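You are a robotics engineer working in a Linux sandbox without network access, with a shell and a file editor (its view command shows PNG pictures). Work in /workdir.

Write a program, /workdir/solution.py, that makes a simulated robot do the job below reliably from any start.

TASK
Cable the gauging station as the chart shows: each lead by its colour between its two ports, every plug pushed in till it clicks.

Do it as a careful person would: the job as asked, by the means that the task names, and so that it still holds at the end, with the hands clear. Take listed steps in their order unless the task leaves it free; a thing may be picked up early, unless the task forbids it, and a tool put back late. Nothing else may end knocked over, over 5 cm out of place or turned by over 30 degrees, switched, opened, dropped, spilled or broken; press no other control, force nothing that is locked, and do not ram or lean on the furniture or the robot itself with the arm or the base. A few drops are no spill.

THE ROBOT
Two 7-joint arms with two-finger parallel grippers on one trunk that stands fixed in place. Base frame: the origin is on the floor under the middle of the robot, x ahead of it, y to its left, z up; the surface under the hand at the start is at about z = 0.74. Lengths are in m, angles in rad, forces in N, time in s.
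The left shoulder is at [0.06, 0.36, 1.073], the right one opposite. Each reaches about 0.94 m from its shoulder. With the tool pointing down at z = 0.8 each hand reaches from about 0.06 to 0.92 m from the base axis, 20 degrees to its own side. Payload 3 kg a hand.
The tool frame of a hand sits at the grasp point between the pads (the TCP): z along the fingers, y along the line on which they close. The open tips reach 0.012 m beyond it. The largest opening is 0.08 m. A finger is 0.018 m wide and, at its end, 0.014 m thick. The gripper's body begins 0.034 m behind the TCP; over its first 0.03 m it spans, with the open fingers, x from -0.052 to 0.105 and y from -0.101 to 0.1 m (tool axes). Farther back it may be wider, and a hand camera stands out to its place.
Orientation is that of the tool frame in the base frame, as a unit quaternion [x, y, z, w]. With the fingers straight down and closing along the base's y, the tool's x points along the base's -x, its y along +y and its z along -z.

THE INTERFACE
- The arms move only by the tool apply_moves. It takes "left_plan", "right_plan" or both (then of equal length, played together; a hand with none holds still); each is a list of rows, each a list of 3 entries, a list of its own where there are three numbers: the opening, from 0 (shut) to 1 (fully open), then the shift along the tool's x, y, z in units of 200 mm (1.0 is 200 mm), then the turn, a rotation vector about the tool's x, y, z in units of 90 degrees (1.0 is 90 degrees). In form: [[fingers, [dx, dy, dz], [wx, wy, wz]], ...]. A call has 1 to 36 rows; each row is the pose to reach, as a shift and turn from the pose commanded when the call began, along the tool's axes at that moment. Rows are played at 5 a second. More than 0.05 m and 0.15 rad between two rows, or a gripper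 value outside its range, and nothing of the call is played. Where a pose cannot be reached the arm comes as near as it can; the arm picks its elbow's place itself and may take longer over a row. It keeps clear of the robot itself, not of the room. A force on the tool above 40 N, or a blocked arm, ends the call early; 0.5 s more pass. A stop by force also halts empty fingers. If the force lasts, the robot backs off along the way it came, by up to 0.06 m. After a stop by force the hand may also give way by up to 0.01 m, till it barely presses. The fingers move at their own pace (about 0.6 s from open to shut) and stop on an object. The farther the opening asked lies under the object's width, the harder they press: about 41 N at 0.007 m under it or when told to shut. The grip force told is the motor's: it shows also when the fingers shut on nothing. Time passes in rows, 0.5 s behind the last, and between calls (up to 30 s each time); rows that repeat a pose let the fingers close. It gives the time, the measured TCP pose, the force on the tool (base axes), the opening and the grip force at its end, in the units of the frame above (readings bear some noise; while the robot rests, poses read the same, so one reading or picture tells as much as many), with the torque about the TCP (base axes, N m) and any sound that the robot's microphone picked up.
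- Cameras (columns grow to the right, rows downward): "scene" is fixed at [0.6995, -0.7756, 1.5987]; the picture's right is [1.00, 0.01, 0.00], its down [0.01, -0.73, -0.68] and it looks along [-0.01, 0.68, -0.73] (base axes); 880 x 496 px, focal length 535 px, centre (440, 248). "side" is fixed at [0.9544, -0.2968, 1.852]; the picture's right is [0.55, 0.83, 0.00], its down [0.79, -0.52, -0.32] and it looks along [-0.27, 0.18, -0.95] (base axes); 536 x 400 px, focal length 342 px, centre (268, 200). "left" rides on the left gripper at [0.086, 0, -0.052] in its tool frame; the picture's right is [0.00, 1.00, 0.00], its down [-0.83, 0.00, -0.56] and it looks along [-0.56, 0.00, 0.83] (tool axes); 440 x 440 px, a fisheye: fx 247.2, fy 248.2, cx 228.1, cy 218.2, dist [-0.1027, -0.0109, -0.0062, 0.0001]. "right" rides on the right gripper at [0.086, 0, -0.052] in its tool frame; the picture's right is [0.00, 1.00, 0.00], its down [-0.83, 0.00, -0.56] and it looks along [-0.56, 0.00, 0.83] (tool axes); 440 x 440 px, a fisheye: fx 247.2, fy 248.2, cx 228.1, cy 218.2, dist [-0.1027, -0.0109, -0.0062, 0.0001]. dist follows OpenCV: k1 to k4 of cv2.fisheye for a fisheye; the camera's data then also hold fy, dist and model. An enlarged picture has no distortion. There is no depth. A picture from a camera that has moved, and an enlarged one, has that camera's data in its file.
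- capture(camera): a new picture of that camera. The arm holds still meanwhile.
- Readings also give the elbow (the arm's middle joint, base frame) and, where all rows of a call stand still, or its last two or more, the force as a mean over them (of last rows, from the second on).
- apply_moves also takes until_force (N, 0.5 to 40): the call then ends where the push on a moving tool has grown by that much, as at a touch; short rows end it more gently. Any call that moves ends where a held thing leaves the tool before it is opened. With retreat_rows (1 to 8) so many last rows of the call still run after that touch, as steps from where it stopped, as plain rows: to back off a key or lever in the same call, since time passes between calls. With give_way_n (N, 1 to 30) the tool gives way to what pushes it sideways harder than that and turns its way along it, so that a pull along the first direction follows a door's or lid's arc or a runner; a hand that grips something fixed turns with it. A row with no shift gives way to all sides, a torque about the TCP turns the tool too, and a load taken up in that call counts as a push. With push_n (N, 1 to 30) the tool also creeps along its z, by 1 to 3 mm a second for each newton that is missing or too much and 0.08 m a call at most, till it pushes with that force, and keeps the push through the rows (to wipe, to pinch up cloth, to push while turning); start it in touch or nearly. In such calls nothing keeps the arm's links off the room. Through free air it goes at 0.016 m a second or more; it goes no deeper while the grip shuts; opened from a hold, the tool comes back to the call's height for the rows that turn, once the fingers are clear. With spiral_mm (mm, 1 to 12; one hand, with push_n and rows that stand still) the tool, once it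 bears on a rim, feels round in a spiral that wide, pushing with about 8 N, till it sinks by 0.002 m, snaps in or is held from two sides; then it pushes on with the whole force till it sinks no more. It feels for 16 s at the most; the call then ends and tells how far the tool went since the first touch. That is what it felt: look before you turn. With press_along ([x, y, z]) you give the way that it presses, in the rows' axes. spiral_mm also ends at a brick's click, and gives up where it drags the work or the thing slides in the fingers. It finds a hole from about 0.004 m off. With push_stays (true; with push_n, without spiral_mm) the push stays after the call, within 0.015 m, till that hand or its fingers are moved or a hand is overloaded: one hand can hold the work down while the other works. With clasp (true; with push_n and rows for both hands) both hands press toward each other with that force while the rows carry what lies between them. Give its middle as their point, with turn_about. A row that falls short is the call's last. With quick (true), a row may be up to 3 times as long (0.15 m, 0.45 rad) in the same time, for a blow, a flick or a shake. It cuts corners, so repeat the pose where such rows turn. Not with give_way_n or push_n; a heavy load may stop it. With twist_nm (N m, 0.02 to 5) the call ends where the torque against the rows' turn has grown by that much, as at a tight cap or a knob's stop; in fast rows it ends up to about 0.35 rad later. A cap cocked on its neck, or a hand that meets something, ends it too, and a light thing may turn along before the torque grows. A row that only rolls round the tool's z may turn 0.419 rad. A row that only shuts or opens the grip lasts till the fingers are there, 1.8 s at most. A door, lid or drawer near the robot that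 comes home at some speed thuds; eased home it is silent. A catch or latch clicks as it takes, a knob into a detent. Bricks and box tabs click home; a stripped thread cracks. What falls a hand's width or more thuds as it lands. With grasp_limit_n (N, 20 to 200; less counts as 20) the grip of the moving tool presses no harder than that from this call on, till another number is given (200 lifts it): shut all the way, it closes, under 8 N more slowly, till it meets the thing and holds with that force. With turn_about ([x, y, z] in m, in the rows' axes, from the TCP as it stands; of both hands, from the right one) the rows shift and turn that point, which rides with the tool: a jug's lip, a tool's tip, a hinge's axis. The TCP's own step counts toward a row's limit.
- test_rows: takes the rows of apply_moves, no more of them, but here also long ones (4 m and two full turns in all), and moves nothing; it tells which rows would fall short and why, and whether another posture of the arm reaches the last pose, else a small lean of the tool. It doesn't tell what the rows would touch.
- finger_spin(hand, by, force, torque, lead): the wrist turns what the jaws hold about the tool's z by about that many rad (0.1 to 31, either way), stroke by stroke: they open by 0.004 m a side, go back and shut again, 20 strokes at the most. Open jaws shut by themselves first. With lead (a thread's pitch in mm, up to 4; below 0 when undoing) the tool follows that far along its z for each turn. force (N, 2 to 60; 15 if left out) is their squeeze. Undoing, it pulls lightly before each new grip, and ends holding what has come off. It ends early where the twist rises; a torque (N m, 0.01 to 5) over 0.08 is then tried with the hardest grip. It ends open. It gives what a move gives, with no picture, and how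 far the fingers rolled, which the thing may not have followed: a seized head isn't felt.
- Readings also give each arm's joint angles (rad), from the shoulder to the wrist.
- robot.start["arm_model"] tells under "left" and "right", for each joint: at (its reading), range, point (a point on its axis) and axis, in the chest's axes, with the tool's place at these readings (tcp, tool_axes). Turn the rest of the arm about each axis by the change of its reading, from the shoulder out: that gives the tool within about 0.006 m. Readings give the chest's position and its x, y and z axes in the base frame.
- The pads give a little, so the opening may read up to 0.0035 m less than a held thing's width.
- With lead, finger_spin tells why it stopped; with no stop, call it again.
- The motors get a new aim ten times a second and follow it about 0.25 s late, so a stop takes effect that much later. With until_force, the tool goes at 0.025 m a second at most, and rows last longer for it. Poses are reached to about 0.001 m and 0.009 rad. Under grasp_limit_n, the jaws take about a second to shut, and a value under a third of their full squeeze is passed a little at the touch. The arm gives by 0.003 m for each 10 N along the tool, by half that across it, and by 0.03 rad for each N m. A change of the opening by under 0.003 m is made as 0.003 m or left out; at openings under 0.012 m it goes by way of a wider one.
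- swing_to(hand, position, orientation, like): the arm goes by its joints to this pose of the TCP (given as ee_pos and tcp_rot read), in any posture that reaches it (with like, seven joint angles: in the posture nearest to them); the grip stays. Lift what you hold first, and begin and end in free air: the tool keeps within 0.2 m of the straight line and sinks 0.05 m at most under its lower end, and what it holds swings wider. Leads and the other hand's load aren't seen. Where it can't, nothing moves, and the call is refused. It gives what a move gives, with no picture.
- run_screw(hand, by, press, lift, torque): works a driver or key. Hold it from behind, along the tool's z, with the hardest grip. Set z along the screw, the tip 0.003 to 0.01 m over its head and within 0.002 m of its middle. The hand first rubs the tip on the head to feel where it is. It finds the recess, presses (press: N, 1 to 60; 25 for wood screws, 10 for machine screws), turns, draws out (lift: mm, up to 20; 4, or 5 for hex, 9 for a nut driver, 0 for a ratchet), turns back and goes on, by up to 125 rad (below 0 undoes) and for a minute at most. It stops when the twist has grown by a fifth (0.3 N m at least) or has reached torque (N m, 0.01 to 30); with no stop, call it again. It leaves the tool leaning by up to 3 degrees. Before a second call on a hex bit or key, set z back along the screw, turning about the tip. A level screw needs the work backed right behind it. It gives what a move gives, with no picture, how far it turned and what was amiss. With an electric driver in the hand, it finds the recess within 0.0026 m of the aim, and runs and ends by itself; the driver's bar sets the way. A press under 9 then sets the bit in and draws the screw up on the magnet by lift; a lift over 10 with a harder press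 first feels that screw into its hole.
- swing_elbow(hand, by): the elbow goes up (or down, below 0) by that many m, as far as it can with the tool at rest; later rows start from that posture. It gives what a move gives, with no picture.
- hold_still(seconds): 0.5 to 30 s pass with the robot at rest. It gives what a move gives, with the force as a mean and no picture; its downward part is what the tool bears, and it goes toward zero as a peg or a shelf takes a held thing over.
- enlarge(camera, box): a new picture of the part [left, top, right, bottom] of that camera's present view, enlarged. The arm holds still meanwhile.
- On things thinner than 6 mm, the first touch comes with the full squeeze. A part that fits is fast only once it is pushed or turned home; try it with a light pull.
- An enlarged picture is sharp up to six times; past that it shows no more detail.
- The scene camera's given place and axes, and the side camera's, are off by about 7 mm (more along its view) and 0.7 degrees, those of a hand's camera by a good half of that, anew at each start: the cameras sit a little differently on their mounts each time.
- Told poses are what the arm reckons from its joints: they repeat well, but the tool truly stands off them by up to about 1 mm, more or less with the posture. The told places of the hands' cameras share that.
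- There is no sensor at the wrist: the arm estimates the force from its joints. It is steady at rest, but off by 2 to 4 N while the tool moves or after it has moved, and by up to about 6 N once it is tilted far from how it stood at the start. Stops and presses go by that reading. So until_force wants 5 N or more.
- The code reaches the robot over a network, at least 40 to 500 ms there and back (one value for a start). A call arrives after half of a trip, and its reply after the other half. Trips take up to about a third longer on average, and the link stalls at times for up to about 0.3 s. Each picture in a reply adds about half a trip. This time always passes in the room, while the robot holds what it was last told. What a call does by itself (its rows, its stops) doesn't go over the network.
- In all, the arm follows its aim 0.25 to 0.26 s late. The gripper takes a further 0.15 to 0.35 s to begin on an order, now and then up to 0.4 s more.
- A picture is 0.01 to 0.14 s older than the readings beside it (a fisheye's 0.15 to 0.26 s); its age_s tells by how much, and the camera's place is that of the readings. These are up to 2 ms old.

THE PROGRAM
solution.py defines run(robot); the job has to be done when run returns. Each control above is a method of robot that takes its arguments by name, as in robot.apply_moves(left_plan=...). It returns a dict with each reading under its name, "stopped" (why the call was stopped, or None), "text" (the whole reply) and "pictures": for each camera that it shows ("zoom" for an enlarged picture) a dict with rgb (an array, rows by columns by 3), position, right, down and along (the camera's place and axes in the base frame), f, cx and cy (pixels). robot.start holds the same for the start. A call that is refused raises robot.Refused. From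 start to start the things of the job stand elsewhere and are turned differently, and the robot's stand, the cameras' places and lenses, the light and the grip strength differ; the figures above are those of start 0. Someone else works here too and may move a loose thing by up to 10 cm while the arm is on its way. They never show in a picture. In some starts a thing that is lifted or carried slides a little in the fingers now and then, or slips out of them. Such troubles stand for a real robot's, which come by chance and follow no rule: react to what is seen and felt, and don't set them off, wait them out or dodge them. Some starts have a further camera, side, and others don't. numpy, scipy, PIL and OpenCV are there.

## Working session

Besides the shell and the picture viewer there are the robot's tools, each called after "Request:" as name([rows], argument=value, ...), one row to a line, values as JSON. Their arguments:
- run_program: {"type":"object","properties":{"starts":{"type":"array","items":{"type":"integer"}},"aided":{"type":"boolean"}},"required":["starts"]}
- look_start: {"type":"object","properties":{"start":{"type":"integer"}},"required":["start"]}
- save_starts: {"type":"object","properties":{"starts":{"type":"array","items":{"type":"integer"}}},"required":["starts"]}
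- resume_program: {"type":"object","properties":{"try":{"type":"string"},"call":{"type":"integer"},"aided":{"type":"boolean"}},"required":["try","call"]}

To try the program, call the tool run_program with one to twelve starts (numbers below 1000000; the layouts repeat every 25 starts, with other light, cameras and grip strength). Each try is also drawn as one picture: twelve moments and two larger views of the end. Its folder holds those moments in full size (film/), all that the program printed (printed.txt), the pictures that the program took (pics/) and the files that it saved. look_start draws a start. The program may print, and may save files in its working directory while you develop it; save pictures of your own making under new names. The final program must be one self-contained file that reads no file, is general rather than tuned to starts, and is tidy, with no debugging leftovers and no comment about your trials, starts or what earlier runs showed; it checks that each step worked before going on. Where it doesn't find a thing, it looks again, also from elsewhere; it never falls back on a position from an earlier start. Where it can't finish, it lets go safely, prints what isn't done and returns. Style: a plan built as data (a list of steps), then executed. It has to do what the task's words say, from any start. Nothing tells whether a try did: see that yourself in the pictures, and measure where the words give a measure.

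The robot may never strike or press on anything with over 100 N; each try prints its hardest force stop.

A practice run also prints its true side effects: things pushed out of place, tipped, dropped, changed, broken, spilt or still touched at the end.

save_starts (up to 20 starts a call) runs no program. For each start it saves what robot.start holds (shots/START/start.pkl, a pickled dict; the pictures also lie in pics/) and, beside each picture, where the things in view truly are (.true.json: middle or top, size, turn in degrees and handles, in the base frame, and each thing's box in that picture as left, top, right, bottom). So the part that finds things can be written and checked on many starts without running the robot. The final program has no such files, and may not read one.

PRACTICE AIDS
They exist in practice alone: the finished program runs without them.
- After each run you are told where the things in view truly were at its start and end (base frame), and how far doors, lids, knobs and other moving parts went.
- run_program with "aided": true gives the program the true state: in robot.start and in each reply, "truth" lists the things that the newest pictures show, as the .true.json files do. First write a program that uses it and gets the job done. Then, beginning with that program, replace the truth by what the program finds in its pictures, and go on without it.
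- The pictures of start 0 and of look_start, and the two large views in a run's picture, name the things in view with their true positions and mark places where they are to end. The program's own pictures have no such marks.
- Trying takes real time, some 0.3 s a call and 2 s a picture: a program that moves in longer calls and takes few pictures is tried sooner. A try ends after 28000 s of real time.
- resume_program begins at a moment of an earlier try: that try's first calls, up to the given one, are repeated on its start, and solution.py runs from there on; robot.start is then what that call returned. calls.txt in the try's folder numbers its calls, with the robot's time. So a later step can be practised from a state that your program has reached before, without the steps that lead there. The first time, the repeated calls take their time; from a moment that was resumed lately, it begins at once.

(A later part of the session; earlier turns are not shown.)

```bash
cd /workdir && cat src/10_base.py src/15_shapes.py src/20_arm.py
```

```text
"""Cable the gauging station as its chart shows.

The hand cameras find the row of ports and read the chart. From the chart comes the plan, a list of steps that
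each name a lead's colour and a port. The steps are worked off, the easiest first: find a plug, make room for
it if need be, take it, see how it sits in the fingers, and push it in till it clicks. At the end, and whenever
a plug is heard to come out, all seated plugs are checked by sight.

Lengths are in metres and angles in radians. Most of the work is done in the station frame: its origin lies
on the bench under port CH 3, x points into the boxes, y to the left along their fronts and z up.
"""
from collections import namedtuple
from itertools import product

import cv2
import numpy as np
from scipy import ndimage
from scipy.optimize import least_squares, linear_sum_assignment, minimize
from scipy.spatial.transform import Rotation

# ------------------------------------------------------------------------------------------- the hardware

BENCH_HEIGHT = 0.74

# The station's own measures: the x of the bench's front edge, the ports' height and the y of each port.
BENCH_EDGE = -0.26
PORT_HEIGHT = 0.0341
PORTS = {"DIAM": 0.305, "LENGTH": 0.255, "RUN-OUT": 0.205, "CH 1": 0.096, "CH 2": 0.048, "CH 3": 0.0,
         "CH 4": -0.048, "PRINT": -0.096, "BORE": -0.205, "DATA": -0.325}
READOUT_PORTS = ("CH 1", "CH 2", "CH 3", "CH 4", "PRINT")
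RING_RADII = (0.0047, 0.0100)

FULL_OPENING, CLEAR_OPENING = 0.08, 0.026
SIDES = {"left": 1.0, "right": -1.0}
X, Y, Z = np.eye(3)


class Failed(Exception):
    """A step did not work out."""


def port_point(name):
    return np.array([0.0, PORTS[name], PORT_HEIGHT])


def heading(yaw, tilt=0.0):
    return np.array([np.cos(yaw) * np.cos(tilt), np.sin(yaw) * np.cos(tilt), np.sin(tilt)])


CIRCLE = np.array([heading(angle) for angle in np.arange(24) * np.pi / 12])


def wrap(angle):
    return (angle + np.pi) % (2 * np.pi) - np.pi


def attitude(yaw=0.0, pitch=0.0, lean=0.0):
    """Fingers down and the camera behind them, pitched forward, leant about the heading, turned to it."""
    return Rotation.from_euler("ZXY", [yaw, lean, np.pi - pitch])


class Pose(namedtuple("Pose", "p r")):
    def __matmul__(self, other):
        return Pose(self.apply(other.p), self.r * other.r)

    def apply(self, points):
        return self.p + self.r.apply(points)

    def inverse(self):
        return Pose(-self.r.inv().apply(self.p), self.r.inv())

    def shifted(self, by):
        return Pose(self.p + by, self.r)


def level_pose(x, y, z, yaw):
    return Pose(np.array([x, y, z]), Rotation.from_rotvec(yaw * Z))


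def camera_pose(picture):
    axes = np.column_stack([picture["right"], picture["down"], picture["along"]])
    return Pose(np.array(picture["position"], float), Rotation.from_matrix(axes))


class View(namedtuple("View", "rgb pose focal centre scale")):
    """A picture without distortion, the pose of its camera, and its pixels per metre where it is aimed."""

    def project(self, points):
        local = (np.asarray(points) - self.pose.p) @ self.pose.r.as_matrix()
        return self.centre + self.focal * local[..., :2] / np.maximum(local[..., 2:], 1e-3)

    def on_level(self, pixels, height):
        rays = self.pose.r.apply(np.insert((pixels - self.centre) / self.focal, 2, 1.0, axis=-1))
        return self.pose.p + rays * (height - self.pose.p[2]) / rays[..., 2:]

    def sample(self, image, points, outside=0.0):
        pixels = self.project(points).astype(np.float32)
        return cv2.remap(image, pixels[..., 0], pixels[..., 1], cv2.INTER_LINEAR, borderValue=(outside,) * 4)


def lattice(origin, rows, columns):
    """The points origin + row + column, for two lists of vectors."""
    return origin + rows[:, None, :] + columns[None, :, :]


# ---------------------------------------------------------------------------------------------- the shapes

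def block(xs, ys, zs):
    return np.array(list(product(xs, ys, zs)))


# The four boxes with the ports, and what stands on and behind them.
BOXES = [block((0.0, 0.05), (0.176, 0.334), (0.0, 0.065)),
         block((0.0, 0.09), (-0.125, 0.125), (0.0, 0.065)),
         block((0.0, 0.08), (-0.245, -0.165), (0.0, 0.065)),
         block((0.0, 0.10), (-0.373, -0.277), (0.0, 0.065))]
FITTINGS = [block((0.066, 0.10), (-0.108, 0.108), (0.0, 0.16)),
            block((0.041, 0.07), (-0.22, -0.19), (0.0, 0.12)),
            block((0.040, 0.10), (-0.365, -0.285), (0.0, 0.088)),
            block((0.050, 0.09), (0.15, 0.36), (0.0, 0.068)),
            block((0.090, 0.22), (0.15, 0.36), (0.0, 0.17))]

# A plug from its cord to its pin: where each section starts and ends along the axis, with the radii there.
LEAD, COLLAR, PIN = 1, 2, 3
SECTIONS = [(LEAD, (-0.032, 0.0031), (-0.023, 0.0046)),
            (LEAD, (-0.023, 0.0046), (-0.018, 0.0070)),
            (LEAD, (-0.018, 0.0070), (0.008, 0.0070)),
            (COLLAR, (0.008, 0.0075), (0.019, 0.0075)),
            (PIN, (0.019, 0.0040), (0.0305, 0.0040))]
TAIL, COLLAR_END, TIP = -0.032, 0.019, 0.0305
AXIS_HEIGHT, CORD_RADIUS = 0.0072, 0.0022

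FINGER_END, FINGER_THICKNESS, FINGER_HALF_WIDTH = 0.012, 0.014, 0.009


class Plug(namedtuple("Plug", "colour centre yaw tilt")):
    @property
    def axis(self):
        return heading(self.yaw, self.tilt)

    def at(self, along, across=0.0):
        sideways = heading(self.yaw + np.pi / 2)
        return self.centre + np.multiply.outer(along, self.axis) + np.multiply.outer(across, sideways)

    def moved(self, motion):
        axis = motion.r.apply(self.axis)
        return Plug(self.colour, motion.apply(self.centre), np.arctan2(axis[1], axis[0]), np.arcsin(axis[2]))


def seated_plug(colour, port):
    return Plug(colour, port_point(port) - (COLLAR_END + 0.0005) * X, 0.0, 0.0)


def finger_blocks(opening):
    """The convex parts of both fingers, in the tool frame."""
    parts = []
    for side in (-1.0, 1.0):
        def slab(inner, outer, z):
            return block((-FINGER_HALF_WIDTH, FINGER_HALF_WIDTH), side * (opening / 2 + np.array([inner, outer])), [z])

        parts += [np.vstack([slab(0.0, FINGER_THICKNESS, FINGER_END), slab(0.0, FINGER_THICKNESS, -0.006)]),
                  np.vstack([slab(0.008, FINGER_THICKNESS, -0.006), slab(0.018, 0.026, -0.024)]),
                  np.vstack([slab(0.012, 0.026, -0.024), slab(0.012, 0.026, -0.037)])]
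    return parts


def fill_hull(image, pixels, value):
    hull = cv2.convexHull(np.round(np.clip(pixels, -1e5, 1e5) * 16).astype(np.int32))
    cv2.fillConvexPoly(image, hull, value, shift=4)


def draw_plug(image, view, plug, swell=0.0):
    """Paints each part of the plug with its number, as the view would show it."""
    across = heading(plug.yaw + np.pi / 2)
    circle = CIRCLE @ [across, np.cross(plug.axis, across), plug.axis]
    ends = np.array([section[1:] for section in SECTIONS])
    rims = view.project(plug.at(ends[..., 0])[:, :, None] + (ends[..., 1, None, None] + swell) * circle)
    nearest = (view.pose.p - plug.centre) @ plug.axis
    for index in np.argsort(-np.maximum(ends[:, 0, 0] - nearest, nearest - ends[:, 1, 0])):
        fill_hull(image, rims[index].reshape(-1, 2), SECTIONS[index][0])
    return image


# ------------------------------------------------------------------------------------------------ the arms

class Arm:
    """One arm with its hand camera. It keeps its own measure of where the station stands."""

    ROWS = 36

    def __init__(self, robot, hand, on_sound):
        self.robot, self.hand, self.side, self.on_sound = robot, hand, SIDES[hand], on_sound
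        self.reading = robot.start
        self.lens = robot.start["pictures"][hand]
        self.station = level_pose(0.0, 0.0, BENCH_HEIGHT, 0.0)
        self.told_mount = self.base_pose.inverse() @ camera_pose(self.lens)
        self.mount_error = level_pose(0.0, 0.0, 0.0, 0.0)
        self.opening = FULL_OPENING
        self.parked = False

    @property
    def base_pose(self):
        return Pose(np.array(self.read("ee_pos")), Rotation.from_quat(self.read("tcp_rot")))

    @property
    def pose(self):
        return self.station.inverse() @ self.base_pose

    @property
    def mount(self):
        return self.told_mount @ self.mount_error

    @property
    def shoulder(self):
        chest = np.array(self.robot.start["chest position"])
        return self.station.inverse().apply(chest + [0.06, self.side * 0.36, 0.0])

    def read(self, name):
        return self.reading[f"{self.hand}_{name}"]

    def reaches(self, pose):
        """Whether the arm is long enough for this pose and its wrist can turn to it."""
        down = pose.r.apply(Z)
        wrist = pose.p - 0.207 * down - self.shoulder
        span = np.hypot(wrist @ down, np.linalg.norm(np.cross(wrist, down)) - 0.088)
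        return span < 0.70 and abs(self.twist(pose)) < 2.85

    def twist(self, pose):
        """How far the wrist is turned to the left of the middle of its range."""
        ahead, out = pose.r.apply(-X), pose.p - self.shoulder
        return wrap(np.arctan2(ahead[1], ahead[0]) - np.arctan2(out[1], out[0]) + self.side * np.pi / 4)

    def call(self, control, **arguments):
        try:
            reply = control(**arguments)
        except self.robot.Refused as refusal:
            raise Failed(f"a call was refused: {refusal}") from refusal
        self.on_sound(" ".join(line for line in reply["text"].splitlines() if line.startswith("heard")))
        return reply

    def play(self, rows, **options):
        """Plays one call. True if nothing stopped it."""
        self.parked = False
        self.reading = self.call(self.robot.apply_moves, **{f"{self.hand}_plan": rows}, **options)
        return not self.reading["stopped"]

    def swing(self, pose):
        """Goes to the pose by the joints, in a posture like the first one."""
        goal = self.station @ pose
        posture = list(self.robot.start[f"{self.hand}_joint angles"])
        self.reading = self.call(self.robot.swing_to, hand=self.hand, position=goal.p.tolist(),
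                                 orientation=goal.r.as_quat().tolist(), like=posture)

    def row(self, offset):
        turn = offset.r.as_rotvec() / (np.pi / 2)
        return [self.opening / FULL_OPENING, (offset.p / 0.2).tolist(), turn.tolist()]

    def poses_between(self, start, goal, step):
        """Poses on the straight line to the goal, turning the way round that the wrist allows."""
        spin = (self.twist(goal) - self.twist(start)) * Z
        rest = (goal.r * start.r.inv() * Rotation.from_rotvec(-spin)).as_rotvec()
        turn = np.linalg.norm(spin + rest)
        count = int(np.ceil(max(np.linalg.norm(goal.p - start.p) / step, turn / 0.12, 1)))
        return [Pose(start.p + share * (goal.p - start.p),
                     Rotation.from_rotvec(share * rest) * Rotation.from_rotvec(share * spin) * start.r)
                for share in np.arange(1, count + 1) / count]

    def move(self, *goals, step=0.035, opening=None, rest=0, **options):
        """Goes through the poses in straight lines. True if nothing stopped the hand."""
        if opening is not None:
            self.opening = opening
        path, last = [], self.pose
        for goal in goals:
            path += self.poses_between(last, goal, step)
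            last = goal
        path += [last] * rest
        for first in range(0, len(path), self.ROWS):
            part, back = path[first:first + self.ROWS], self.pose.inverse()
            if not (self.play([self.row(back @ pose) for pose in part], **options) and self.is_at(part[-1])):
                return False
        return True

    def is_at(self, pose):
        miss = self.pose.inverse() @ pose
        return np.linalg.norm(miss.p) < 0.007 and miss.r.magnitude() < 0.05

    def go(self, *goals, **options):
        if not self.move(*goals, **options):
            raise Failed(f"the {self.hand} hand was held up")

    def stay(self, opening, rows=3, **options):
        self.opening = opening
        return self.play([self.row(level_pose(0.0, 0.0, 0.0, 0.0))] * rows, **options)

    def pose_for_camera(self, position, rotation):
        return Pose(position - rotation.apply(self.mount.p), rotation)

    def pose_looking_at(self, target, distance, rotation):
        return self.pose_for_camera(target - distance * (rotation * self.mount.r).apply(Z), rotation)

    def pose_over(self, target, height):
        """A pose within reach from which the camera looks down on the target, as steeply as it can."""
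        home = (self.shoulder - target) * [1, 1, 0]
        for back in np.arange(0.01, 0.3, 0.015):
            camera = target + back * home / np.linalg.norm(home) + height * Z
            pose = self.pose_for_camera(camera, attitude(pitch=1.5 * back - 0.3))
            if self.reaches(pose.shifted(0.015 * X)):
                break
        return pose

    def enlarge(self, centre, half):
        """The picture of a square about the camera's axis, given in tangents of the angles of view."""
        corners = np.array(centre) + half * np.array([[-1, -1], [1, -1], [-1, 1], [1, 1]])
        lens = self.lens
        matrix = np.array([[lens["f"], 0, lens["cx"]], [0, lens["fy"], lens["cy"]], [0, 0, 1]])
        pixels = cv2.fisheye.distortPoints(corners[None], matrix, np.array(lens["dist"]))[0]
        limits = np.tile(lens["rgb"].shape[1::-1], 2)
        box = [pixels[[0, 2], 0].max(), pixels[[0, 1], 1].max(), pixels[[1, 3], 0].min(), pixels[[2, 3], 1].min()]
        box = np.clip(np.round(box), 0, limits).astype(int).tolist()
        return self.call(self.robot.enlarge, camera=self.hand, box=box)["pictures"]["zoom"]

    def view_of(self, picture, distance=0.3):
        pose = self.station.inverse() @ camera_pose(picture) @ self.mount_error
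        centre = np.array([picture["cx"], picture["cy"]])
        return View(picture["rgb"], pose, picture["f"], centre, picture["f"] / distance)

    def look(self, target, radius):
        """An enlarged view of what lies within the radius of the target."""
        local = (self.pose @ self.mount).inverse().apply(target)
        return self.view_of(self.enlarge(local[:2] / local[2], radius / local[2]), local[2])
```

```bash
cd /workdir && cat src/40_plugs.py; cat dev_log.py; cat tally.py; cat mkresume.py
```

```text
# --------------------------------------------------------------------------------------- finding the plugs

# Hues in the plane of log(red / green) and log(blue / green). The plugs' pins count as yellow.
HUES = {"red": 0.0, "yellow": -1.35, "green": -2.6, "blue": 2.2}
COLOURS = (*HUES, "black")


def ramp(values, low, high):
    return np.clip((values - low) / (high - low), 0.0, 1.0)


def disc(radius):
    return cv2.getStructuringElement(cv2.MORPH_ELLIPSE, (2 * max(round(radius), 1) + 1,) * 2)


def colour_shares(rgb, hidden, scale, vividness):
    """For each lead's colour, how surely each pixel has it. Colour and brightness are judged against the bench."""
    image = cv2.GaussianBlur(rgb.astype(np.float32), (0, 0), 0.6)
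    logs = np.log(image + 6.0)
    chroma = (logs[..., 0] - logs[..., 1]) + 1j * (logs[..., 2] - logs[..., 1])
    light = image.mean(axis=2)
    pale = (np.abs(chroma) < 0.5) & ~hidden
    level = np.percentile(light[pale], 80) if pale.any() else 255.0
    bench = pale & (light > 0.42 * level)
    if bench.any():
        chroma = chroma - np.median(chroma.real[bench]) - 1j * np.median(chroma.imag[bench])
    weight, window = bench.astype(np.float32), (int(0.05 * scale),) * 2
    local = (cv2.blur(light * weight, window) + 0.01 * level) / (cv2.blur(weight, window) + 0.02)
    nearest = np.argmin([np.abs(wrap(np.angle(chroma) - hue)) for hue in HUES.values()], axis=0)
    vivid = ramp(np.abs(chroma) / vividness, 0.65, 1.35)
    shares = {colour: vivid * (nearest == index) for index, colour in enumerate(HUES)}
    dull = ramp(np.abs(chroma) / vividness, 1.25, 0.85)
    dark = (ramp(light / local, 0.62, 0.38) * dull * ~hidden).astype(np.float32)
    closed = cv2.morphologyEx(dark, cv2.MORPH_CLOSE, disc(0.003 * scale))
    glossy = np.minimum(closed, ramp(light / local, 0.9, 0.7) * dull)
    shares["black"] = np.maximum(dark, glossy)
    return {colour: (share * ~hidden).astype(np.float32) for colour, share in shares.items()}


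class Sight:
    """A view sorted by colour, without what the boxes, the seated plugs and the arm's own fingers cover."""

    def __init__(self, view, arm, seated=(), boxes=BOXES + FITTINGS, vividness=0.48):
        self.view, self.seated = view, seated
        cover = self.blank()
        fingers = [arm.pose.apply(part) for part in finger_blocks(arm.read("opening"))]
        for part in boxes + fingers:
            if ((part - view.pose.p) @ view.pose.r.apply(Z)).min() > 0.01:
                fill_hull(cover, view.project(part), 1)
        for plug in seated:
            draw_plug(cover, view, plug)
        self.hidden = cv2.dilate(cover, np.ones((3, 3), np.uint8), iterations=2) > 0
        self.shares = colour_shares(view.rgb, self.hidden, view.scale, vividness)
        self.anything = np.minimum(sum(self.shares.values()), 1.0)

    def blank(self):
        return np.zeros(self.view.rgb.shape[:2], np.uint8)

    def disc(self, radius):
        return disc(radius * self.view.scale)

    def shows(self, points):
        return self.view.sample((~self.hidden).astype(np.float32), points) > 0.5

    def evidence(self, colour):
        """Per pixel, how much it speaks for that colour: from -1 to 1, and little where other things may cover it."""
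        share = self.shares[colour]
        return np.where(self.hidden, 0.0, 2 * share - 1 + 0.8 * (self.anything - share)).astype(np.float32)


def patch(along, across, weight):
    points = np.array([(a, side * c) for a in along for c in across for side in (-1, 1)]) / 1000.0
    return np.column_stack([points, np.full(len(points), weight / len(points))])


# Points about a lying plug, along and across it in mm, and how much the lead's colour or gold counts there.
LEAD_PATTERN = np.vstack([patch(range(-17, 8, 3), (1.5, 5.5), 0.36), patch(range(-38, -19, 3), (1.2,), 0.10),
                          patch((10, 13, 16), (1.5, 5), -0.12), patch(range(-16, 8, 4), (9.5,), -0.10),
                          patch((-31, -28, -25), (6.5,), -0.06)])
PIN_PATTERN = np.vstack([patch((21, 23.5, 26, 28.5), (1, 2.8), 0.18), patch((22, 26, 30), (6.5,), -0.03),
                         patch((14, 17, 33), (1.5,), -0.05)])


def spot_plugs(sight, colour):
    """The plugs of that colour that lie on the bench in this sight, each with its score, best first."""
    view = sight.view
    layers = [(sight.evidence(colour), LEAD_PATTERN), (sight.evidence("yellow"), PIN_PATTERN)]

    def scores(centres, yaw):
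        plug = Plug(colour, np.zeros(3), yaw, 0.0)
        return sum(view.sample(layer, lattice(0.0, centres, plug.at(*pattern[:, :2].T))) @ pattern[:, 2]
                   for layer, pattern in layers)

    kernel = sight.disc(0.006).astype(np.float32)
    thick = cv2.dilate(cv2.filter2D(sight.shares[colour], -1, kernel / kernel.sum()), sight.disc(0.006)) > 0.56
    stride = max(round(0.0018 * view.scale), 1)
    centres = view.on_level(np.argwhere(thick[::stride, ::stride])[:, ::-1] * stride, AXIS_HEIGHT)
    centres = centres[(centres[:, 0] > BENCH_EDGE) & (centres[:, 0] < -0.006)][:20000]
    if not len(centres):
        return []
    yaws = np.linspace(-np.pi, np.pi, 60, endpoint=False)
    table = np.array([scores(centres, yaw) for yaw in yaws])
    best, found = table.max(axis=0), []
    while best.max() > 0.42 and len(found) < 6:
        index = best.argmax()

        def unpack(steps):
            return centres[index] + 0.001 * np.r_[steps[:2], 0.0], yaws[table[:, index].argmax()] + 0.04 * steps[2]

        fit = descend(lambda steps: -scores(unpack(steps)[0][None], unpack(steps)[1])[0], 3)
        plug = Plug(colour, *unpack(fit.x), 0.0)
        if plug.centre[0] > BENCH_EDGE - 0.004:
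            found.append((-fit.fun, plug))
        offsets = centres - plug.at(-0.005)
        along = offsets @ plug.axis
        best[(np.abs(along) < 0.03) & (np.linalg.norm(offsets - np.outer(along, plug.axis), axis=1) < 0.009)] = 0.0
        best[index] = 0.0
    return sorted(found, key=lambda item: -item[0])


def descend(cost, count):
    simplex = np.vstack([np.zeros(count), np.eye(count)])
    return minimize(cost, simplex[0], method="Nelder-Mead",
                    options={"initial_simplex": simplex, "xatol": 0.05, "fatol": np.inf, "maxfev": 100 * count})


def plug_scorer(sight, colour):
    """A function that tells how much of the sight a plug explains, in shares of a plug's area."""
    lead, pin = sight.evidence(colour), sight.evidence("yellow")
    thick = cv2.morphologyEx(((lead > 0) | sight.hidden).astype(np.uint8), cv2.MORPH_OPEN, sight.disc(0.0031))
    lead[(lead > 0) & (cv2.dilate(thick, sight.disc(0.001)) == 0)] = 0.0

    def score(plug):
        labels = draw_plug(sight.blank(), sight.view, plug)
        return sum(weight * cv2.mean(layer, mask)[0] * cv2.countNonZero(mask)
                   for weight, layer, mask in [(1.0, lead, cv2.compare(labels, LEAD, cv2.CMP_EQ)),
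                                               (2.0, pin, cv2.compare(labels, PIN, cv2.CMP_EQ))])

    return score


def agreement(sight, plug):
    """The shares of the plug's body and of its pin that the sight shows in the right colours."""
    labels = draw_plug(sight.blank(), sight.view, plug) * ~sight.hidden
    return tuple(float(sight.shares[colour][labels == part].sum() / max((labels == part).sum(), 20))
                 for part, colour in [(LEAD, plug.colour), (PIN, "yellow")])


def fit_plug(sights, vary, starts, stiffness):
    """The plug vary(steps) that explains the sights best. The stiffness holds each step back."""
    first = vary(np.zeros(len(stiffness)))
    scorers = [(plug_scorer(sight, first.colour), max(np.count_nonzero(draw_plug(sight.blank(), sight.view, first)), 1))
               for sight in sights]

    def cost(steps):
        plug = vary(steps)
        return stiffness @ steps ** 2 - sum(score(plug) / area for score, area in scorers)

    steps = min(np.array(starts, float), key=cost)
    for _ in range(2):
        steps = steps + descend(lambda more: cost(steps + more), len(steps)).x
    return vary(steps)


def fit_lying(sights, plug):
    """Fits a plug that lies on the bench; with several sights also how high and how tilted it lies."""
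    def vary(steps):
        along, across, yaw, height, tilt = np.r_[steps, 0.0, 0.0][:5]
        return Plug(plug.colour, plug.at(0.001 * along, 0.001 * across) + 0.001 * height * Z,
                    plug.yaw + 0.03 * yaw, plug.tilt + 0.03 * tilt)

    stiffness = np.array([1e-4, 1e-4, 1e-4, 2e-3, 2e-3])[:3 if len(sights) == 1 else 5]
    return fit_plug(sights, vary, [0 * stiffness], stiffness)


def fit_held(sight, plug, pose):
    """Fits a plug that may have slid or turned between the fingers of a hand at this pose."""
    def vary(steps):
        slide = Pose(0.001 * steps[:3] * [2.0, 0.5, 1.0], Rotation.from_rotvec([0.0, 0.03 * steps[3], 0.01 * steps[4]]))
        return plug.moved(pose @ slide @ pose.inverse())

    starts = list(product((-6, -3, 0, 3, 6), [0], (-3, 0, 3), range(-12, 13, 4), [0]))
    return fit_plug([sight], vary, starts, np.array([1.5e-3, 1e-3, 3e-4, 7e-4, 1e-3]))


def fit_seated(sight, plug):
    """Fits a plug that may stand out of its port."""
    def vary(steps):
        return plug._replace(centre=plug.centre + 0.001 * np.r_[np.clip(steps, (-14, -4), (8, 4)), 0.0])

    return fit_plug([sight], vary, [(out, 0) for out in range(-12, 1, 3)], np.array([1e-4, 2e-3]))


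def stray_ends(sight, colour):
    """Where leads of that colour run over the bench's edge or in among the boxes, each as a plug beyond that place."""
    ys, ends = np.arange(-0.45, 0.48, 0.001), []
    for x, yaw in [(BENCH_EDGE + 0.004, np.pi), (-0.01, 0.0)]:
        points = lattice(CORD_RADIUS * Z, np.outer([x - 0.001, x + 0.001], X), np.outer(ys, Y))
        labels, count = ndimage.label(sight.view.sample(sight.shares[colour], points).min(axis=0) > 0.6)
        runs = [ys[labels == label] for label in range(1, count + 1)]
        ends += [Plug(colour, np.array([x, run.mean(), CORD_RADIUS]) - TAIL * heading(yaw), yaw, 0.0)
                 for run in runs if 2 <= len(run) <= 22]
    return ends


def trace_cord(sight, plug):
    """Places along the cord behind the plug, each with the heading that leads back to the plug."""
    point, yaw = plug.at(TAIL) * [1, 1, 0] + CORD_RADIUS * Z, plug.yaw
    turns, places, lost = np.linspace(-0.5, 0.5, 21), [], 0
    for _ in range(36):
        rays = np.array([-heading(yaw + turn) for turn in turns])
        ahead = point + rays[:, None] * np.arange(0.002, 0.013, 0.002)[:, None]
        seen = sight.view.sample(sight.shares[plug.colour], ahead).mean(axis=1)
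        seen = ndimage.uniform_filter1d(seen, 5) - 0.2 * turns ** 2
        lost = lost + 1 if seen.max() < 0.5 else 0
        if lost > 4:
            break
        yaw = wrap(yaw + turns[seen.argmax()])
        point = point - 0.005 * heading(yaw)
        if not lost:
            places.append(Plug(plug.colour, point, yaw, 0.0))
    return places




# ---- development wrapper
import pickle,time,traceback,functools
_run=run
LOG=[]
def _mm(v): return '['+' '.join('%.1f'%(1000*x) for x in v)+']'
def _pl(p): return '%s%s y%.0f t%.1f'%(p.colour,_mm(p.centre),np.degrees(p.yaw),np.degrees(p.tilt))
def run(robot):
    G=globals(); state={'calls':0,'truth':None,'job':None}
    out=open('trace.txt','w')
    def say(*a): out.write(' '.join(map(str,(state['calls'],)+a))+'\n'); out.flush()
    G['say']=say; import builtins; G['print']=lambda *a: (say('NOTE',*a) if str(a[0]).startswith('Trying') else builtins.print(*a))
    class R:
        def __getattr__(s,n):
            f=getattr(robot,n)
            if not callable(f) or n=='Refused': return f
            def g(*a,**k):
                r=f(*a,**k); state['calls']+=1
                if r.get('truth'): state['truth']=r['truth']
                h=[l for l in r['text'].splitlines() if l.startswith('heard') or 'first touch' in l or 'out of reach' in l]
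                if r.get('stopped') or h:
                    hand='left' if 'left_plan' in k else 'right'
                    import re
                    st=re.sub(r'; the commanded.*|stopped in | \((left|right) hand\)','',r.get('stopped') or '').replace('the force on the tool changed by as much as was asked','touch').replace('it sank and bears again, or is held from two sides','sank')
                    hh=' '.join(re.sub(r'the (left|right) tool went since the first touch','went',l)[:130 if 'reach' in l else 60] for l in h)
                    say('   !',st[:110],hh,'F',np.round(r.get(hand+'_contact_force',[0]),0))
                return r
            return g
    ov=Arm.view_of; ol=Arm.look
    def look(s,t,r):
        v=ol(s,t,r); job=state['job']
        import inspect
        tag=[f.function for f in inspect.stack()[1:] if f.function not in('g','look_down')][0]
        LOG.append(dict(tag=tag,call=state['calls'],hand=s.hand,png=cv2.imencode('.png',v.rgb)[1],cam=(v.pose.p,v.pose.r.as_quat()),focal=v.focal,scale=v.scale,centre=v.centre,
            pose=(s.pose.p,s.pose.r.as_quat()),opening=s.read('opening'),seated=dict(job.seated),station=(s.station.p,s.station.r.as_quat()),truth=state['truth'],fits=[]))
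        return v
    Arm.look=look
    def truth_of(p):
        if not state['truth']: return ''
        st=state['job'].arm.station.inverse(); tr=state['truth']; tr=tr['things'] if isinstance(tr,dict) else tr
        c=[(np.linalg.norm(st.apply(t['centre'])-p.centre),t) for t in tr if t['name']==p.colour+' plug']
        if not c: return ''
        t=min(c,key=lambda x:x[0])[1]
        return 'err'+_mm(p.centre-st.apply(t['centre']))+' tilt %s'%t.get('tilt')
    def wrapf(name,fmt):
        f=G[name]
        def g(*a,**k):
            r=f(*a,**k); fmt(r,*a,**k); return r
        G[name]=g
    def wrapm(name,fmt,before=None):
        if not hasattr(Job,name): return
        f=getattr(Job,name)
        def g(*a,**k):
            if before: before(*a,**k)
            try: r=f(*a,**k)
            except Failed as e:
                if not getattr(e,'said',0): say('  FAILED in',name,e,'op %.1f'%(1000*a[0].arm.read('opening')),_mm(a[0].arm.pose.p)); e.said=1
                raise
            if fmt: fmt(r,*a,**k)
            return r
        g.__name__=name; setattr(Job,name,g)
    def f_ly(r,sights,plug):
        LOG[-1]['fits'].append(tuple(r)); say('  fit%d'%len(sights),_pl(r),'agree',np.round(agreement(sights[-1],r),2),truth_of(r))
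    def f_held(r,sight,plug,pose):
        LOG[-1]['fits'].append(tuple(r)); LOG[-1]['prior']=tuple(plug); say('  held d',_mm(r.centre-plug.centre),'tip',_mm(r.at(TIP)-plug.at(TIP)),'t%.1f'%np.degrees(r.tilt),'agree',np.round(agreement(sight,r),2),truth_of(r))
    wrapf('fit_lying',f_ly); wrapf('fit_held',f_held)
    oi=Job.__init__
    def init(s,r): oi(s,r); state['job']=s
    Job.__init__=init
    def f_sv(r,job,*a): LOG[-1]['fits']+=[tuple(p) for p in job.loose]
    wrapm('survey',f_sv)
    wrapm('next_task',lambda r,job,*a: say('PICK',r.action.__name__,r.port or '',r.arm.hand,_pl(r.plug),'c%.1f'%r.cost,'loose %d/%d'%(len(job.loose),len(job.plan)),'views',len(job.sights),'t',round(job.arm.reading['clock'])))
    def b_grasp(job,plug,g,*a): say('  grip s%.0f lean%.0f pitch%.0f op%.0f gap%.1f depth%.1f'%(1000*g.along,np.degrees(g.lean),np.degrees(g.pitch),1000*g.opening,1000*g.gap,1000*g.depth(plug)),_mm(plug.centre) if g.along==0 else '')
    def f_grasp(r,job,plug,g,*a): say('  off',_mm(job.arm.pose.p-g.pose(plug).p),'op %.1f'%(1000*job.arm.read('opening')))
    wrapm('grasp',f_grasp,b_grasp)
    wrapm('draw_out',None,lambda job,d,l: say('  draw_out',l))
    wrapm('free_spot',lambda r,job,p: say('  spot',_mm(r.p)))
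    wrapm('push_again',None,lambda job,p,port: say('PUSH_AGAIN',port,_pl(p)))
    wrapf('read_column',lambda T,v,p,sp,o,names: say('  chart',[names[i] for i in T.argmax(1)],np.round(T.max(1),2),'margin %.2f'%np.diff(np.sort(T,1))[:,-1].min()))
    def f_seat(r,sight,plug): LOG[-1]['fits'].append(tuple(r)); say('  seat',r.colour,_mm(r.centre-plug.centre),np.round(agreement(sight,r),2))
    wrapf('fit_seated',f_seat)
    for n in ['release','haul','plug_in','sweep','shift','carry','push_home','inspect','measure','insert','hover','lay_down','look_down']: wrapm(n,None)
    G.get('dev_more',lambda *a:None)(say,wrapf,wrapm)
    t0=time.time()
    try: _run(R())
    except Exception: print("CRASH"); say(traceback.format_exc())
    finally:
        pickle.dump(LOG,open('log.pkl','wb'))
        print('seated',len(state['job'].seated),'calls',state['calls'],'real',round(time.time()-t0))
import sys,glob,re,collections
for pat in sys.argv[1:]:
  for d in sorted(glob.glob(f'/workdir/runs/{pat}*')):
    t=open(d+'/trace.txt').read(); c=collections.Counter()
    for l in t.splitlines():
        m=re.search(r'PICK (\w+)',l)
        if m: c[m[1]]+=1
        m=re.search(r'FAILED in (\w+) (.*?) op',l)
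        if m: c['F:'+m[1]+':'+m[2].split()[-1]+'@'+l.split()[0]]+=1
        for w in ('pop','thud','PUSH_AGAIN','left the tool','40 N','reach'):
            if w in l: c[w+'@'+l.split()[0]]+=1
    S=[float(re.findall(r'-?[0-9.]+',l)[1]) for l in t.splitlines() if ' seat ' in l][-10:]
    C=[l.split('margin ')[1] for l in t.splitlines() if 'chart [' in l]
    print(d.split('/')[-1],' '.join(f'{k}={v}' if v>1 or '@' not in k else k for k,v in c.items()),'| seat',min(S,default=9),'chart',*C)
# usage: mkresume.py RUN CALL [extra code]; builds a dev solution.py that carries on from that call
from dev import *
import os
L=load(sys.argv[1]); call=int(sys.argv[2]); cal={}
for e in L:
    m=e['arm'].pose.inverse()@e['view'].pose
    cal[e['hand']]=(e['station'][0].tolist(),e['station'][1].tolist(),m.p.tolist(),m.r.as_quat().tolist())
nxt=next((e for e in L if e['call']>call),L[-1]); last=[e for e in L if e['call']<=call][-1]
os.system('./build.sh dev_log.py')
open('solution.py','a').write(f'''
_logged=run
def run(robot):
    start=dict(robot.hold_still(seconds=0.5)); start['pictures']={{h:robot.capture(camera=h)['pictures'][h] for h in SIDES}}
    class P:
        def __getattr__(s,n): return start if n=='start' else getattr(robot,n)
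    def setup(job,_):
        for h,c in {cal!r}.items():
            a=job.arms[h]; a.station=Pose(np.array(c[0])+{0.0009 if int(sys.argv[1][:3])<16 else 0}*Z,Rotation.from_quat(c[1])); a.mount_error=a.told_mount.inverse()@Pose(np.array(c[2]),Rotation.from_quat(c[3]))
        job.arm=job.arms[{last['hand']!r}]; job.seated={nxt['seated']!r}
        job.plan=[Step(c,p) for c,ps in dict(red=("DIAM","CH 3"),yellow=("LENGTH","CH 1"),blue=("RUN-OUT","CH 2"),green=("BORE","CH 4"),black=("DATA","PRINT")).items() for p in ps if p not in job.seated]
        job.doubtful=list(job.seated)
        {sys.argv[3] if len(sys.argv)>3 else 'pass'}
    STAGES[:3]=[('setup',setup,None)]
    _logged(P())
''')
print(nxt['seated'].keys())
```

```bash
cd /workdir && ls runs | tail -20; cat runs/026*/trace.txt | cut -c1-170; cat dev.py
```

```text
023_start31
023_start34
023_start35
023_start37
023_start39
023_start40
023_start41
024_start29
024_start32
024_start33
024_start38
024_start43
024_start45
024_start47
024_start48
024_start56
024_start65
025_start32
026_start32
027_start43
14 PICK haul  left red[22.0 189.0 2.2] y0 t0.0 c7.7 loose 0/1 views 7 t 942
19   grip s0 lean-0 pitch0 op26 gap0.0 depth2.2 [-107.6 202.0 2.2]
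23   FAILED in grasp the fingers don't hold the plug op 0.0 [-107.6 201.9 12.9]
23 NOTE Trying again: the fingers don't hold the plug.
45   FAILED in next_task no loose plug is within reach op 79.6 [-359.2 -529.2 340.1]
45 NOTE Trying again: no loose plug is within reach.
59 PICK haul  left red[22.0 188.0 2.2] y0 t0.0 c8.7 loose 0/1 views 7 t 1029
64   grip s0 lean-0 pitch0 op26 gap0.0 depth2.2 [-107.7 202.1 2.2]
67    ! row 11: touch  F [ 0. -1.  0.]
68   FAILED in grasp the fingers don't hold the plug op 0.0 [-108.2 201.9 12.8]
68 NOTE Trying again: the fingers don't hold the plug.
90   FAILED in next_task no loose plug is within reach op 79.6 [-362.2 -526.0 343.6]
90 NOTE Trying again: no loose plug is within reach.
104 PICK haul  left red[22.0 189.0 2.2] y0 t0.0 c9.7 loose 0/1 views 7 t 1117
109   grip s0 lean-0 pitch0 op20 gap0.0 depth2.2 [-87.6 203.7 2.2]
112    ! row 11: touch  F [1. 1. 2.]
113   FAILED in grasp the fingers don't hold the plug op 0.0 [-87.7 203.3 17.2]
113 NOTE Trying again: the fingers don't hold the plug.
123    !  heard: thud F [-0. -0. -0.]
124 PICK plug_in CH 3 left red[-54.8 -86.5 7.2] y-87 t0.0 c1.4 loose 1/1 views 2 t 1156
126   fit1 red[-57.5 -95.1 7.2] y-86 t0.0 agree [0.95 0.98] 
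126   FAILED in plug_in no room for the fingers op 79.8 [-68.3 -24.6 187.5]
126 NOTE Trying again: no room for the fingers.
130 PICK shift  left red[-55.1 -86.3 7.2] y-87 t0.0 c4.6 loose 1/1 views 2 t 1165
132   fit1 red[-58.2 -99.9 7.2] y-88 t0.0 agree [0.94 0.97] 
134   grip s0 lean12 pitch0 op20 gap0.0 depth2.3 [-56.9 -128.9 7.2]
138   FAILED in grasp the fingers don't hold the plug op 0.0 [-59.2 -129.2 17.6]
138 NOTE Trying again: the fingers don't hold the plug.
149 PICK shift  left red[-53.7 -85.3 7.2] y-86 t0.0 c5.5 loose 1/1 views 2 t 1204
151   fit1 red[-57.3 -99.6 7.2] y-86 t0.0 agree [0.94 0.97] 
153   grip s0 lean0 pitch0 op26 gap0.0 depth2.2 [-113.6 62.1 2.2]
157   off [0.6 -0.4 0.7] op 3.2
157   draw_out 0.05
158    ! row 9: touch  F [ 6. -3.  1.]
158   FAILED in carry the left hand was held up op 3.2 [-137.9 78.7 18.7]
158 NOTE Trying again: the left hand was held up.
169 PICK plug_in CH 3 left red[-60.0 -81.4 7.2] y-81 t0.0 c6.6 loose 1/1 views 2 t 1245
171   fit1 red[-60.7 -88.7 7.2] y-81 t0.0 agree [0.95 0.99] 
174   fit2 red[-64.1 -87.0 12.3] y-79 t1.1 agree [0.9 0. ] 
174   grip s-14 lean12 pitch0 op20 gap0.0 depth7.0 
178   FAILED in grasp the fingers don't hold the plug op 0.0 [-68.0 -73.3 16.8]
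178 NOTE Trying again: the fingers don't hold the plug.
189 PICK plug_in CH 3 left red[-89.9 -87.8 7.2] y-48 t0.0 c0.0 loose 1/1 views 2 t 1285
191   fit1 red[-92.2 -90.2 7.2] y-50 t0.0 agree [0.97 0.94] 
194   fit2 red[-92.7 -90.1 8.5] y-49 t-0.9 agree [0.98 0.  ] 
194   grip s-5 lean0 pitch0 op26 gap1.5 depth6.9 
198   FAILED in grasp the fingers don't hold the plug op 0.0 [-95.4 -86.2 13.8]
198 NOTE Trying again: the fingers don't hold the plug.
209 PICK shift  left red[-91.0 -88.3 7.2] y-48 t0.0 c4.5 loose 1/1 views 2 t 1320
211   fit1 red[-92.9 -92.0 7.2] y-50 t0.0 agree [0.97 0.93] 
213   grip s0 lean0 pitch0 op26 gap1.5 depth5.7 [-95.4 -89.0 7.2]
217   FAILED in grasp the fingers don't hold the plug op 0.0 [-95.3 -89.2 13.2]
217 NOTE Trying again: the fingers don't hold the plug.
228 PICK shift  left red[-91.8 -88.7 7.2] y-47 t0.0 c5.3 loose 1/1 views 2 t 1356
230   fit1 red[-93.4 -92.7 7.2] y-49 t0.0 agree [0.97 0.92] 
232   grip s0 lean0 pitch0 op26 gap0.0 depth2.2 [-127.0 -53.0 2.2]
236   FAILED in grasp the fingers don't hold the plug op 0.0 [-127.3 -53.1 12.7]
236 NOTE Trying again: the fingers don't hold the plug.
247 PICK shift  right red[-91.7 -89.0 7.2] y-47 t0.0 c6.5 loose 1/1 views 2 t 1392
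250   fit1 red[-94.5 -89.5 7.2] y-48 t0.0 agree [0.96 0.92] 
252   grip s0 lean0 pitch0 op26 gap0.0 depth2.2 [-134.7 -42.3 2.2]
256   off [0.4 0.9 1.6] op 2.5
256   draw_out 0.05
257   spot [-173.6 38.8 13.4]
269 PICK plug_in CH 3 right red[-128.0 8.5 7.2] y-29 t0.0 c0.0 loose 1/1 views 1 t 1448
271   fit1 red[-127.3 8.1 7.2] y-29 t0.0 agree [0.97 0.82] 
274   fit2 red[-127.4 8.3 6.7] y-28 t-1.5 agree [0.99 0.8 ] 
274   grip s-5 lean0 pitch0 op26 gap1.5 depth5.1 
278   off [0.1 0.7 0.1] op 13.9
282   held d [-3.0 -1.1 1.5] tip [-3.0 -1.2 1.8] t0.7 agree [0.99 0.9 ] 
285    ! row 3: sank went: [0.0081, -0.0003, 0.0003] heard: snap F [-2.  0.  2.]
292   seat red [-1.6 -1.2 0.0] [0.94 0.  ]
292   seat yellow [-0.1 0.5 0.0] [0.96 0.  ]
292   seat blue [-1.1 0.2 0.0] [0.93 0.  ]
294   seat yellow [-0.1 0.2 0.0] [0.97 0.  ]
294   seat blue [-1.9 0.3 0.0] [0.95 0.  ]
294   seat red [0.3 0.5 0.0] [0.97 0.  ]
297   seat green [-0.5 -0.7 0.0] [0.92 0.  ]
297   seat black [1.7 -1.4 0.0] [0.89 0.  ]
299   seat green [-0.3 -0.8 0.0] [0.9 0. ]
299   seat black [0.6 -0.5 0.0] [0.91 0.  ]
299 PUSH_AGAIN DIAM red[-21.1 303.8 34.1] y0 t0.0
302   grip s-8 lean0 pitch0 op26 gap0.0 depth7.0 
306   off [-0.1 0.7 -0.1] op 14.2
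307    !  went: [0.0011, 0.0001, 0.0] F [-6.  5. -2.]
308 PUSH_AGAIN RUN-OUT blue[-20.6 205.2 34.1] y0 t0.0
313   grip s-8 lean0 pitch0 op26 gap0.0 depth7.0 
317   off [-0.2 -0.1 -0.1] op 14.0
318    !  went: [0.0004, 0.0002, 0.0001] F [-4.  2.  3.]
319 PUSH_AGAIN CH 2 blue[-21.4 48.3 34.1] y0 t0.0
324   grip s-8 lean0 pitch0 op26 gap0.0 depth7.0 
328   off [-0.4 0.2 0.3] op 14.3
329    !  went: [0.0014, 0.0004, 0.0003] F [-6. -4.  2.]
330 PUSH_AGAIN CH 4 green[-20.0 -48.7 34.1] y0 t0.0
336   grip s-8 lean0 pitch0 op26 gap0.0 depth7.0 
340   off [-0.4 1.3 0.1] op 14.0
341    !  went: [0.001, 0.0001, 0.0] F [-9.  4.  3.]
348   seat red [-0.2 -0.8 0.0] [0.95 0.  ]
348   seat yellow [-0.1 0.4 0.0] [0.96 0.  ]
348   seat blue [0.2 0.2 0.0] [0.93 0.  ]
350   seat yellow [0.3 0.6 0.0] [0.97 0.  ]
350   seat blue [0.5 0.6 0.0] [0.95 0.  ]
350   seat red [0.1 0.7 0.0] [0.97 0.  ]
353   seat green [1.5 -0.8 0.0] [0.92 0.  ]
353   seat black [1.3 -1.1 0.0] [0.88 0.  ]
355   seat green [0.0 -0.5 0.0] [0.91 0.  ]
355   seat black [0.9 -0.4 0.0] [0.92 0.  ]
import pickle,glob,json,sys,importlib,types
import numpy as np,cv2
exec(''.join(open(f).read() for f in sorted(glob.glob('/workdir/src/*.py'))))
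np.set_printoptions(precision=4,suppress=True,linewidth=160)
def grid(ims,cols,size=None):
    ims=[cv2.resize(i,size,interpolation=cv2.INTER_AREA) if size else i for i in ims]
    while len(ims)%cols: ims.append(np.zeros_like(ims[0]))
    return np.vstack([np.hstack(ims[i:i+cols]) for i in range(0,len(ims),cols)])
def save(im,name='a'): cv2.imwrite(f'/workdir/v/{name}.png',im[:,:,::-1] if im.ndim==3 else im)
def collected(d):
    log,cal=pickle.load(open(d+'/log.pkl','rb')); out={}
    for h,q,p,r in log:
        if h not in cal: continue
        c=cal[h]; st=Pose(c[0],Rotation.from_rotvec(c[1])); me=Pose(c[2],Rotation.from_rotvec(c[3]))
        out.setdefault(h,[]).append(View(cv2.imdecode(q['rgb'],1),st.inverse()@camera_pose(q)@me,q['f'],np.array([q['cx'],q['cy']])))
    return out,cal
def stat(d):
    V,cal=collected(d)
    for h in cal:
        c=cal[h]; e={}
        for v in V[h][:c[4] if h=='left' else c[4]-len(V['left'])]:
            for n in PORTS:
                px=ring_pixel(v,n,0.004)
                if px is not None: e.setdefault(n,[]).append((px-v.project(port_point(n)))/v.focal*np.linalg.norm(v.pose.p-port_point(n))*1000)
        al=np.vstack(list(e.values()))
        print(d[-7:],h[0],len(V[h]),c[0],round(np.degrees(c[1][2]),1),np.round(c[2]*1000,1),len(al),np.round(al.std(0),2),'worst port',round(max(np.abs(np.mean(x,0)).max() for x in e.values()),2))
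class FakeArm:
    def __init__(s,pose,op): s.pose,s.op=pose,op
    def read(s,n): return s.op
def overlay(sight,plugs=()):
    cols={'red':(255,0,0),'yellow':(255,255,0),'green':(0,255,0),'blue':(0,0,255),'black':(0,0,0)}
    im=np.full(sight.view.rgb.shape,200.0)
    for c,s in sight.shares.items(): im=im*(1-s[...,None])+s[...,None]*np.array(cols[c])
    im[sight.hidden]=(120,100,140)
    im=im.astype(np.uint8); raw=sight.view.rgb.copy()
    for p in plugs:
        lab=draw_plug(sight.blank(),sight.view,p)
        e=cv2.morphologyEx(lab,cv2.MORPH_GRADIENT,np.ones((2,2),np.uint8))>0
        raw[e]=(255,0,255)
    return raw,im
def truth(s):
    th={}
    for f in glob.glob(f'/workdir/shots/{s%25}/pics/*.true.json'):
        for t in json.load(open(f))['things']:
            if 'plug' in t['name']: th[(t['name'],tuple(t['centre']))]=t
    return list(th.values())

def load(run):
    L=pickle.load(open(glob.glob(f'/workdir/runs/{run}')[0]+'/log.pkl','rb'))
    for e in L:
        e['view']=View(cv2.imdecode(e['png'],1),Pose(e['cam'][0],Rotation.from_quat(e['cam'][1])),e['focal'],e['centre'],e.get('scale') or e['focal']/{'survey':0.33,'look_down_on':0.24,'take':0.13,'plug_in':0.1}[e['tag']])
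        e['arm']=FakeArm(Pose(e['pose'][0],Rotation.from_quat(e['pose'][1])),e['opening'])
        e['plugs']=[Plug(*f) for f in e['fits']]
    return L
def sight_of(e,**k):
    if e['opening']<0.017 and 'boxes' not in k: k={'boxes':[],'vividness':0.25,**k}
    if e['tag']=='inspect': return Sight(e['view'],e['arm'],boxes=[])
    return Sight(e['view'],e['arm'],[seated_plug(c,p) for p,c in e['seated'].items()] if e['opening']>=0.017 else (),**k)
def show(items,cols=4,size=330,seg=False,name='a'):
    ims=[]
    for e in items:
        raw,im=overlay(sight_of(e),e['plugs'])
        raw=cv2.resize(raw,(size,size),interpolation=cv2.INTER_AREA); cv2.putText(raw,f"{e['call']} {e['tag'][:9]}",(3,14),0,0.45,(255,0,0),1)
        ims.append(raw)
        if seg: ims.append(cv2.resize(im,(size,size),interpolation=cv2.INTER_AREA))
    save(grid(ims,min(cols,len(ims))),name)
def between(L,a,b,tag=''): return [e for e in L if a<=e['call']<=b and e['tag'].startswith(tag)]
def true_plug(e,p):
    st=Pose(e['station'][0],Rotation.from_quat(e['station'][1])).inverse(); tr=e['truth']; tr=tr['things'] if isinstance(tr,dict) else tr
    t=min([t for t in tr if t['name']==p.colour+' plug'],key=lambda t:np.linalg.norm(st.apply(t['centre'])-p.centre))
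    return st.apply(t['centre']),np.radians(t['tilt']-90)
def offline_job(e,plan=None):
    st=pickle.load(open('/workdir/shots/0/start.pkl','rb'))
    job=Job(types.SimpleNamespace(start=st))
    for a in job.arms.values(): a.station=Pose(e['station'][0],Rotation.from_quat(e['station'][1]))
    job.arm=job.arms[e['hand']]; job.seated=dict(e['seated'])
    job.plan=[Step(c,p) for c,ps in {"red": ("DIAM", "CH 3"), "yellow": ("LENGTH", "CH 1"), "blue": ("RUN-OUT", "CH 2"),"green": ("BORE", "CH 4"), "black": ("DATA", "PRINT")}.items() for p in ps if p not in job.seated]
    return job
```

```bash
cd /workdir && cat runs/027*/trace.txt | cut -c1-190 | head -70
```

```text
14 PICK haul  left red[-288.0 188.5 2.2] y180 t0.0 c8.0 loose 0/1 views 7 t 839
19   grip s0 lean0 pitch0 op44 gap-6.0 depth6.0 [-275.0 188.0 0.0]
23   FAILED in grasp the fingers don't hold the plug op 0.0 [-274.9 188.2 6.2]
23 NOTE Trying again: the fingers don't hold the plug.
44 PICK haul  left red[-288.0 224.0 2.2] y180 t0.0 c8.0 loose 0/1 views 7 t 891
48   grip s0 lean0 pitch0 op44 gap-6.0 depth6.0 [-275.0 216.0 0.0]
52   FAILED in grasp the fingers don't hold the plug op 0.0 [-275.8 216.2 5.8]
52 NOTE Trying again: the fingers don't hold the plug.
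73 PICK haul  right red[-288.0 240.5 2.2] y180 t0.0 c9.0 loose 0/1 views 7 t 942
78   grip s0 lean0 pitch0 op44 gap-6.0 depth6.0 [-275.0 241.5 0.0]
82   off [-0.1 0.2 -0.1] op 1.9
84    !  right hand out of reach, approached as far as the arm can: row 3 (row 3: the arm is stretched; short by 0.004 m and 0.0 rad) F [ 1.  1. -0.]
85    !  right hand out of reach, approached as far as the arm can: row 1 (row 1: the arm is stretched; short by 0.004 m and 0.035 rad) F [ 1.  1. -1.]
85   FAILED in carry the right hand was held up op 1.9 [-156.5 290.4 125.0]
85 NOTE Trying again: the right hand was held up.
87    !  right hand out of reach, approached as far as the arm can: row 22 (row 22: the arm is stretched; short by 0.004 m and 0.0 rad) F [ 1. -1.  3.]
96 PICK plug_in CH 3 left red[-213.9 257.4 7.2] y-115 t0.0 c1.5 loose 1/1 views 2 t 997
99   fit1 red[-216.5 256.5 7.2] y-118 t0.0 agree [0.8  0.94] 
99   FAILED in plug_in no room for the fingers op 79.9 [-153.3 263.6 182.1]
99 NOTE Trying again: no room for the fingers.
101 PICK shift  left red[-214.9 256.6 7.2] y-115 t0.0 c4.3 loose 1/1 views 1 t 1008
103   fit1 red[-216.4 256.5 7.2] y-118 t0.0 agree [0.78 0.89] 
105   grip s0 lean0 pitch0 op26 gap4.8 depth2.4 [-205.9 275.8 7.2]
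109   off [-0.3 -0.3 0.5] op 3.2
109   draw_out 0.05
110   spot [-182.0 160.1 18.3]
123 PICK plug_in CH 3 left red[-212.2 179.7 7.2] y-81 t0.0 c0.4 loose 1/1 views 1 t 1066
125   fit1 red[-211.9 179.2 7.2] y-82 t0.0 agree [0.99 0.72] 
128   fit2 red[-212.0 179.6 8.3] y-82 t-6.6 agree [0.97 0.21] 
128   grip s-5 lean0 pitch8 op26 gap1.5 depth7.1 
132   off [-0.1 -0.3 0.7] op 14.3
134    ! row 16: the held thing left the tool  F [-0.  1.  1.]
134   FAILED in carry the left hand was held up op 0.0 [-179.9 112.8 70.7]
134 NOTE Trying again: the left hand was held up.
142 PICK plug_in CH 3 right red[-199.7 163.1 7.2] y-59 t0.0 c1.7 loose 1/1 views 1 t 1109
145   fit1 red[-198.5 163.7 7.2] y-61 t0.0 agree [0.99 0.83] 
148   fit2 red[-198.6 164.0 8.1] y-60 t-4.4 agree [0.99 0.74] 
148   grip s4 lean0 pitch0 op26 gap1.5 depth5.6 
152   off [-1.0 0.0 -0.5] op 14.3
156   held d [-2.2 -1.5 1.4] tip [-2.2 -1.6 0.9] t-1.1 agree [0.99 0.8 ] 
159    ! row 3: sank went: [0.0081, 0.0001, 0.0002] heard: snap F [-2.  0.  0.]
166   seat red [-0.7 -1.5 0.0] [0.93 0.  ]
166   seat yellow [-0.7 0.5 0.0] [0.97 0.  ]
166   seat blue [0.1 0.2 0.0] [0.94 0.  ]
168   seat yellow [0.3 0.8 0.0] [0.97 0.  ]
168   seat blue [0.7 0.5 0.0] [0.96 0.  ]
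168   seat red [0.7 0.4 0.0] [0.98 0.  ]
171   seat green [1.1 -0.4 0.0] [0.94 0.  ]
171   seat black [1.7 -0.6 0.0] [0.96 0.  ]
173   seat green [-0.5 -0.6 0.0] [0.94 0.  ]
173   seat black [0.3 -0.7 0.0] [0.96 0.  ]
173 PUSH_AGAIN DIAM red[-20.2 303.5 34.1] y0 t0.0
176   grip s-8 lean0 pitch0 op26 gap0.0 depth7.0 
180   off [0.3 0.7 0.7] op 14.0
181    !  went: [0.0005, -0.0001, 0.0] F [-9.  7.  2.]
182 PUSH_AGAIN LENGTH yellow[-20.2 255.5 34.1] y0 t0.0
187   grip s-8 lean0 pitch0 op26 gap0.0 depth7.0 
191   off [0.6 -0.7 0.0] op 14.6
192    !  went: [0.0004, 0.0, 0.0001] F [-11.  -2.   3.]
193 PUSH_AGAIN BORE green[-20.0 -205.6 34.1] y0 t0.0
199   grip s-8 lean0 pitch0 op26 gap0.0 depth7.0 
203   off [-0.3 0.7 -0.5] op 14.0
204    !  went: [0.0001, -0.0002, 0.0] F [-10.   5.   1.]
211   seat red [0.3 -0.7 0.0] [0.95 0.  ]
211   seat yellow [0.5 -0.1 0.0] [0.97 0.  ]
211   seat blue [0.3 -0.1 0.0] [0.94 0.  ]
213   seat yellow [0.2 0.3 0.0] [0.97 0.  ]
213   seat blue [0.5 0.2 0.0] [0.95 0.  ]
213   seat red [0.3 0.5 0.0] [0.97 0.  ]
216   seat green [0.8 -0.2 0.0] [0.94 0.  ]
```

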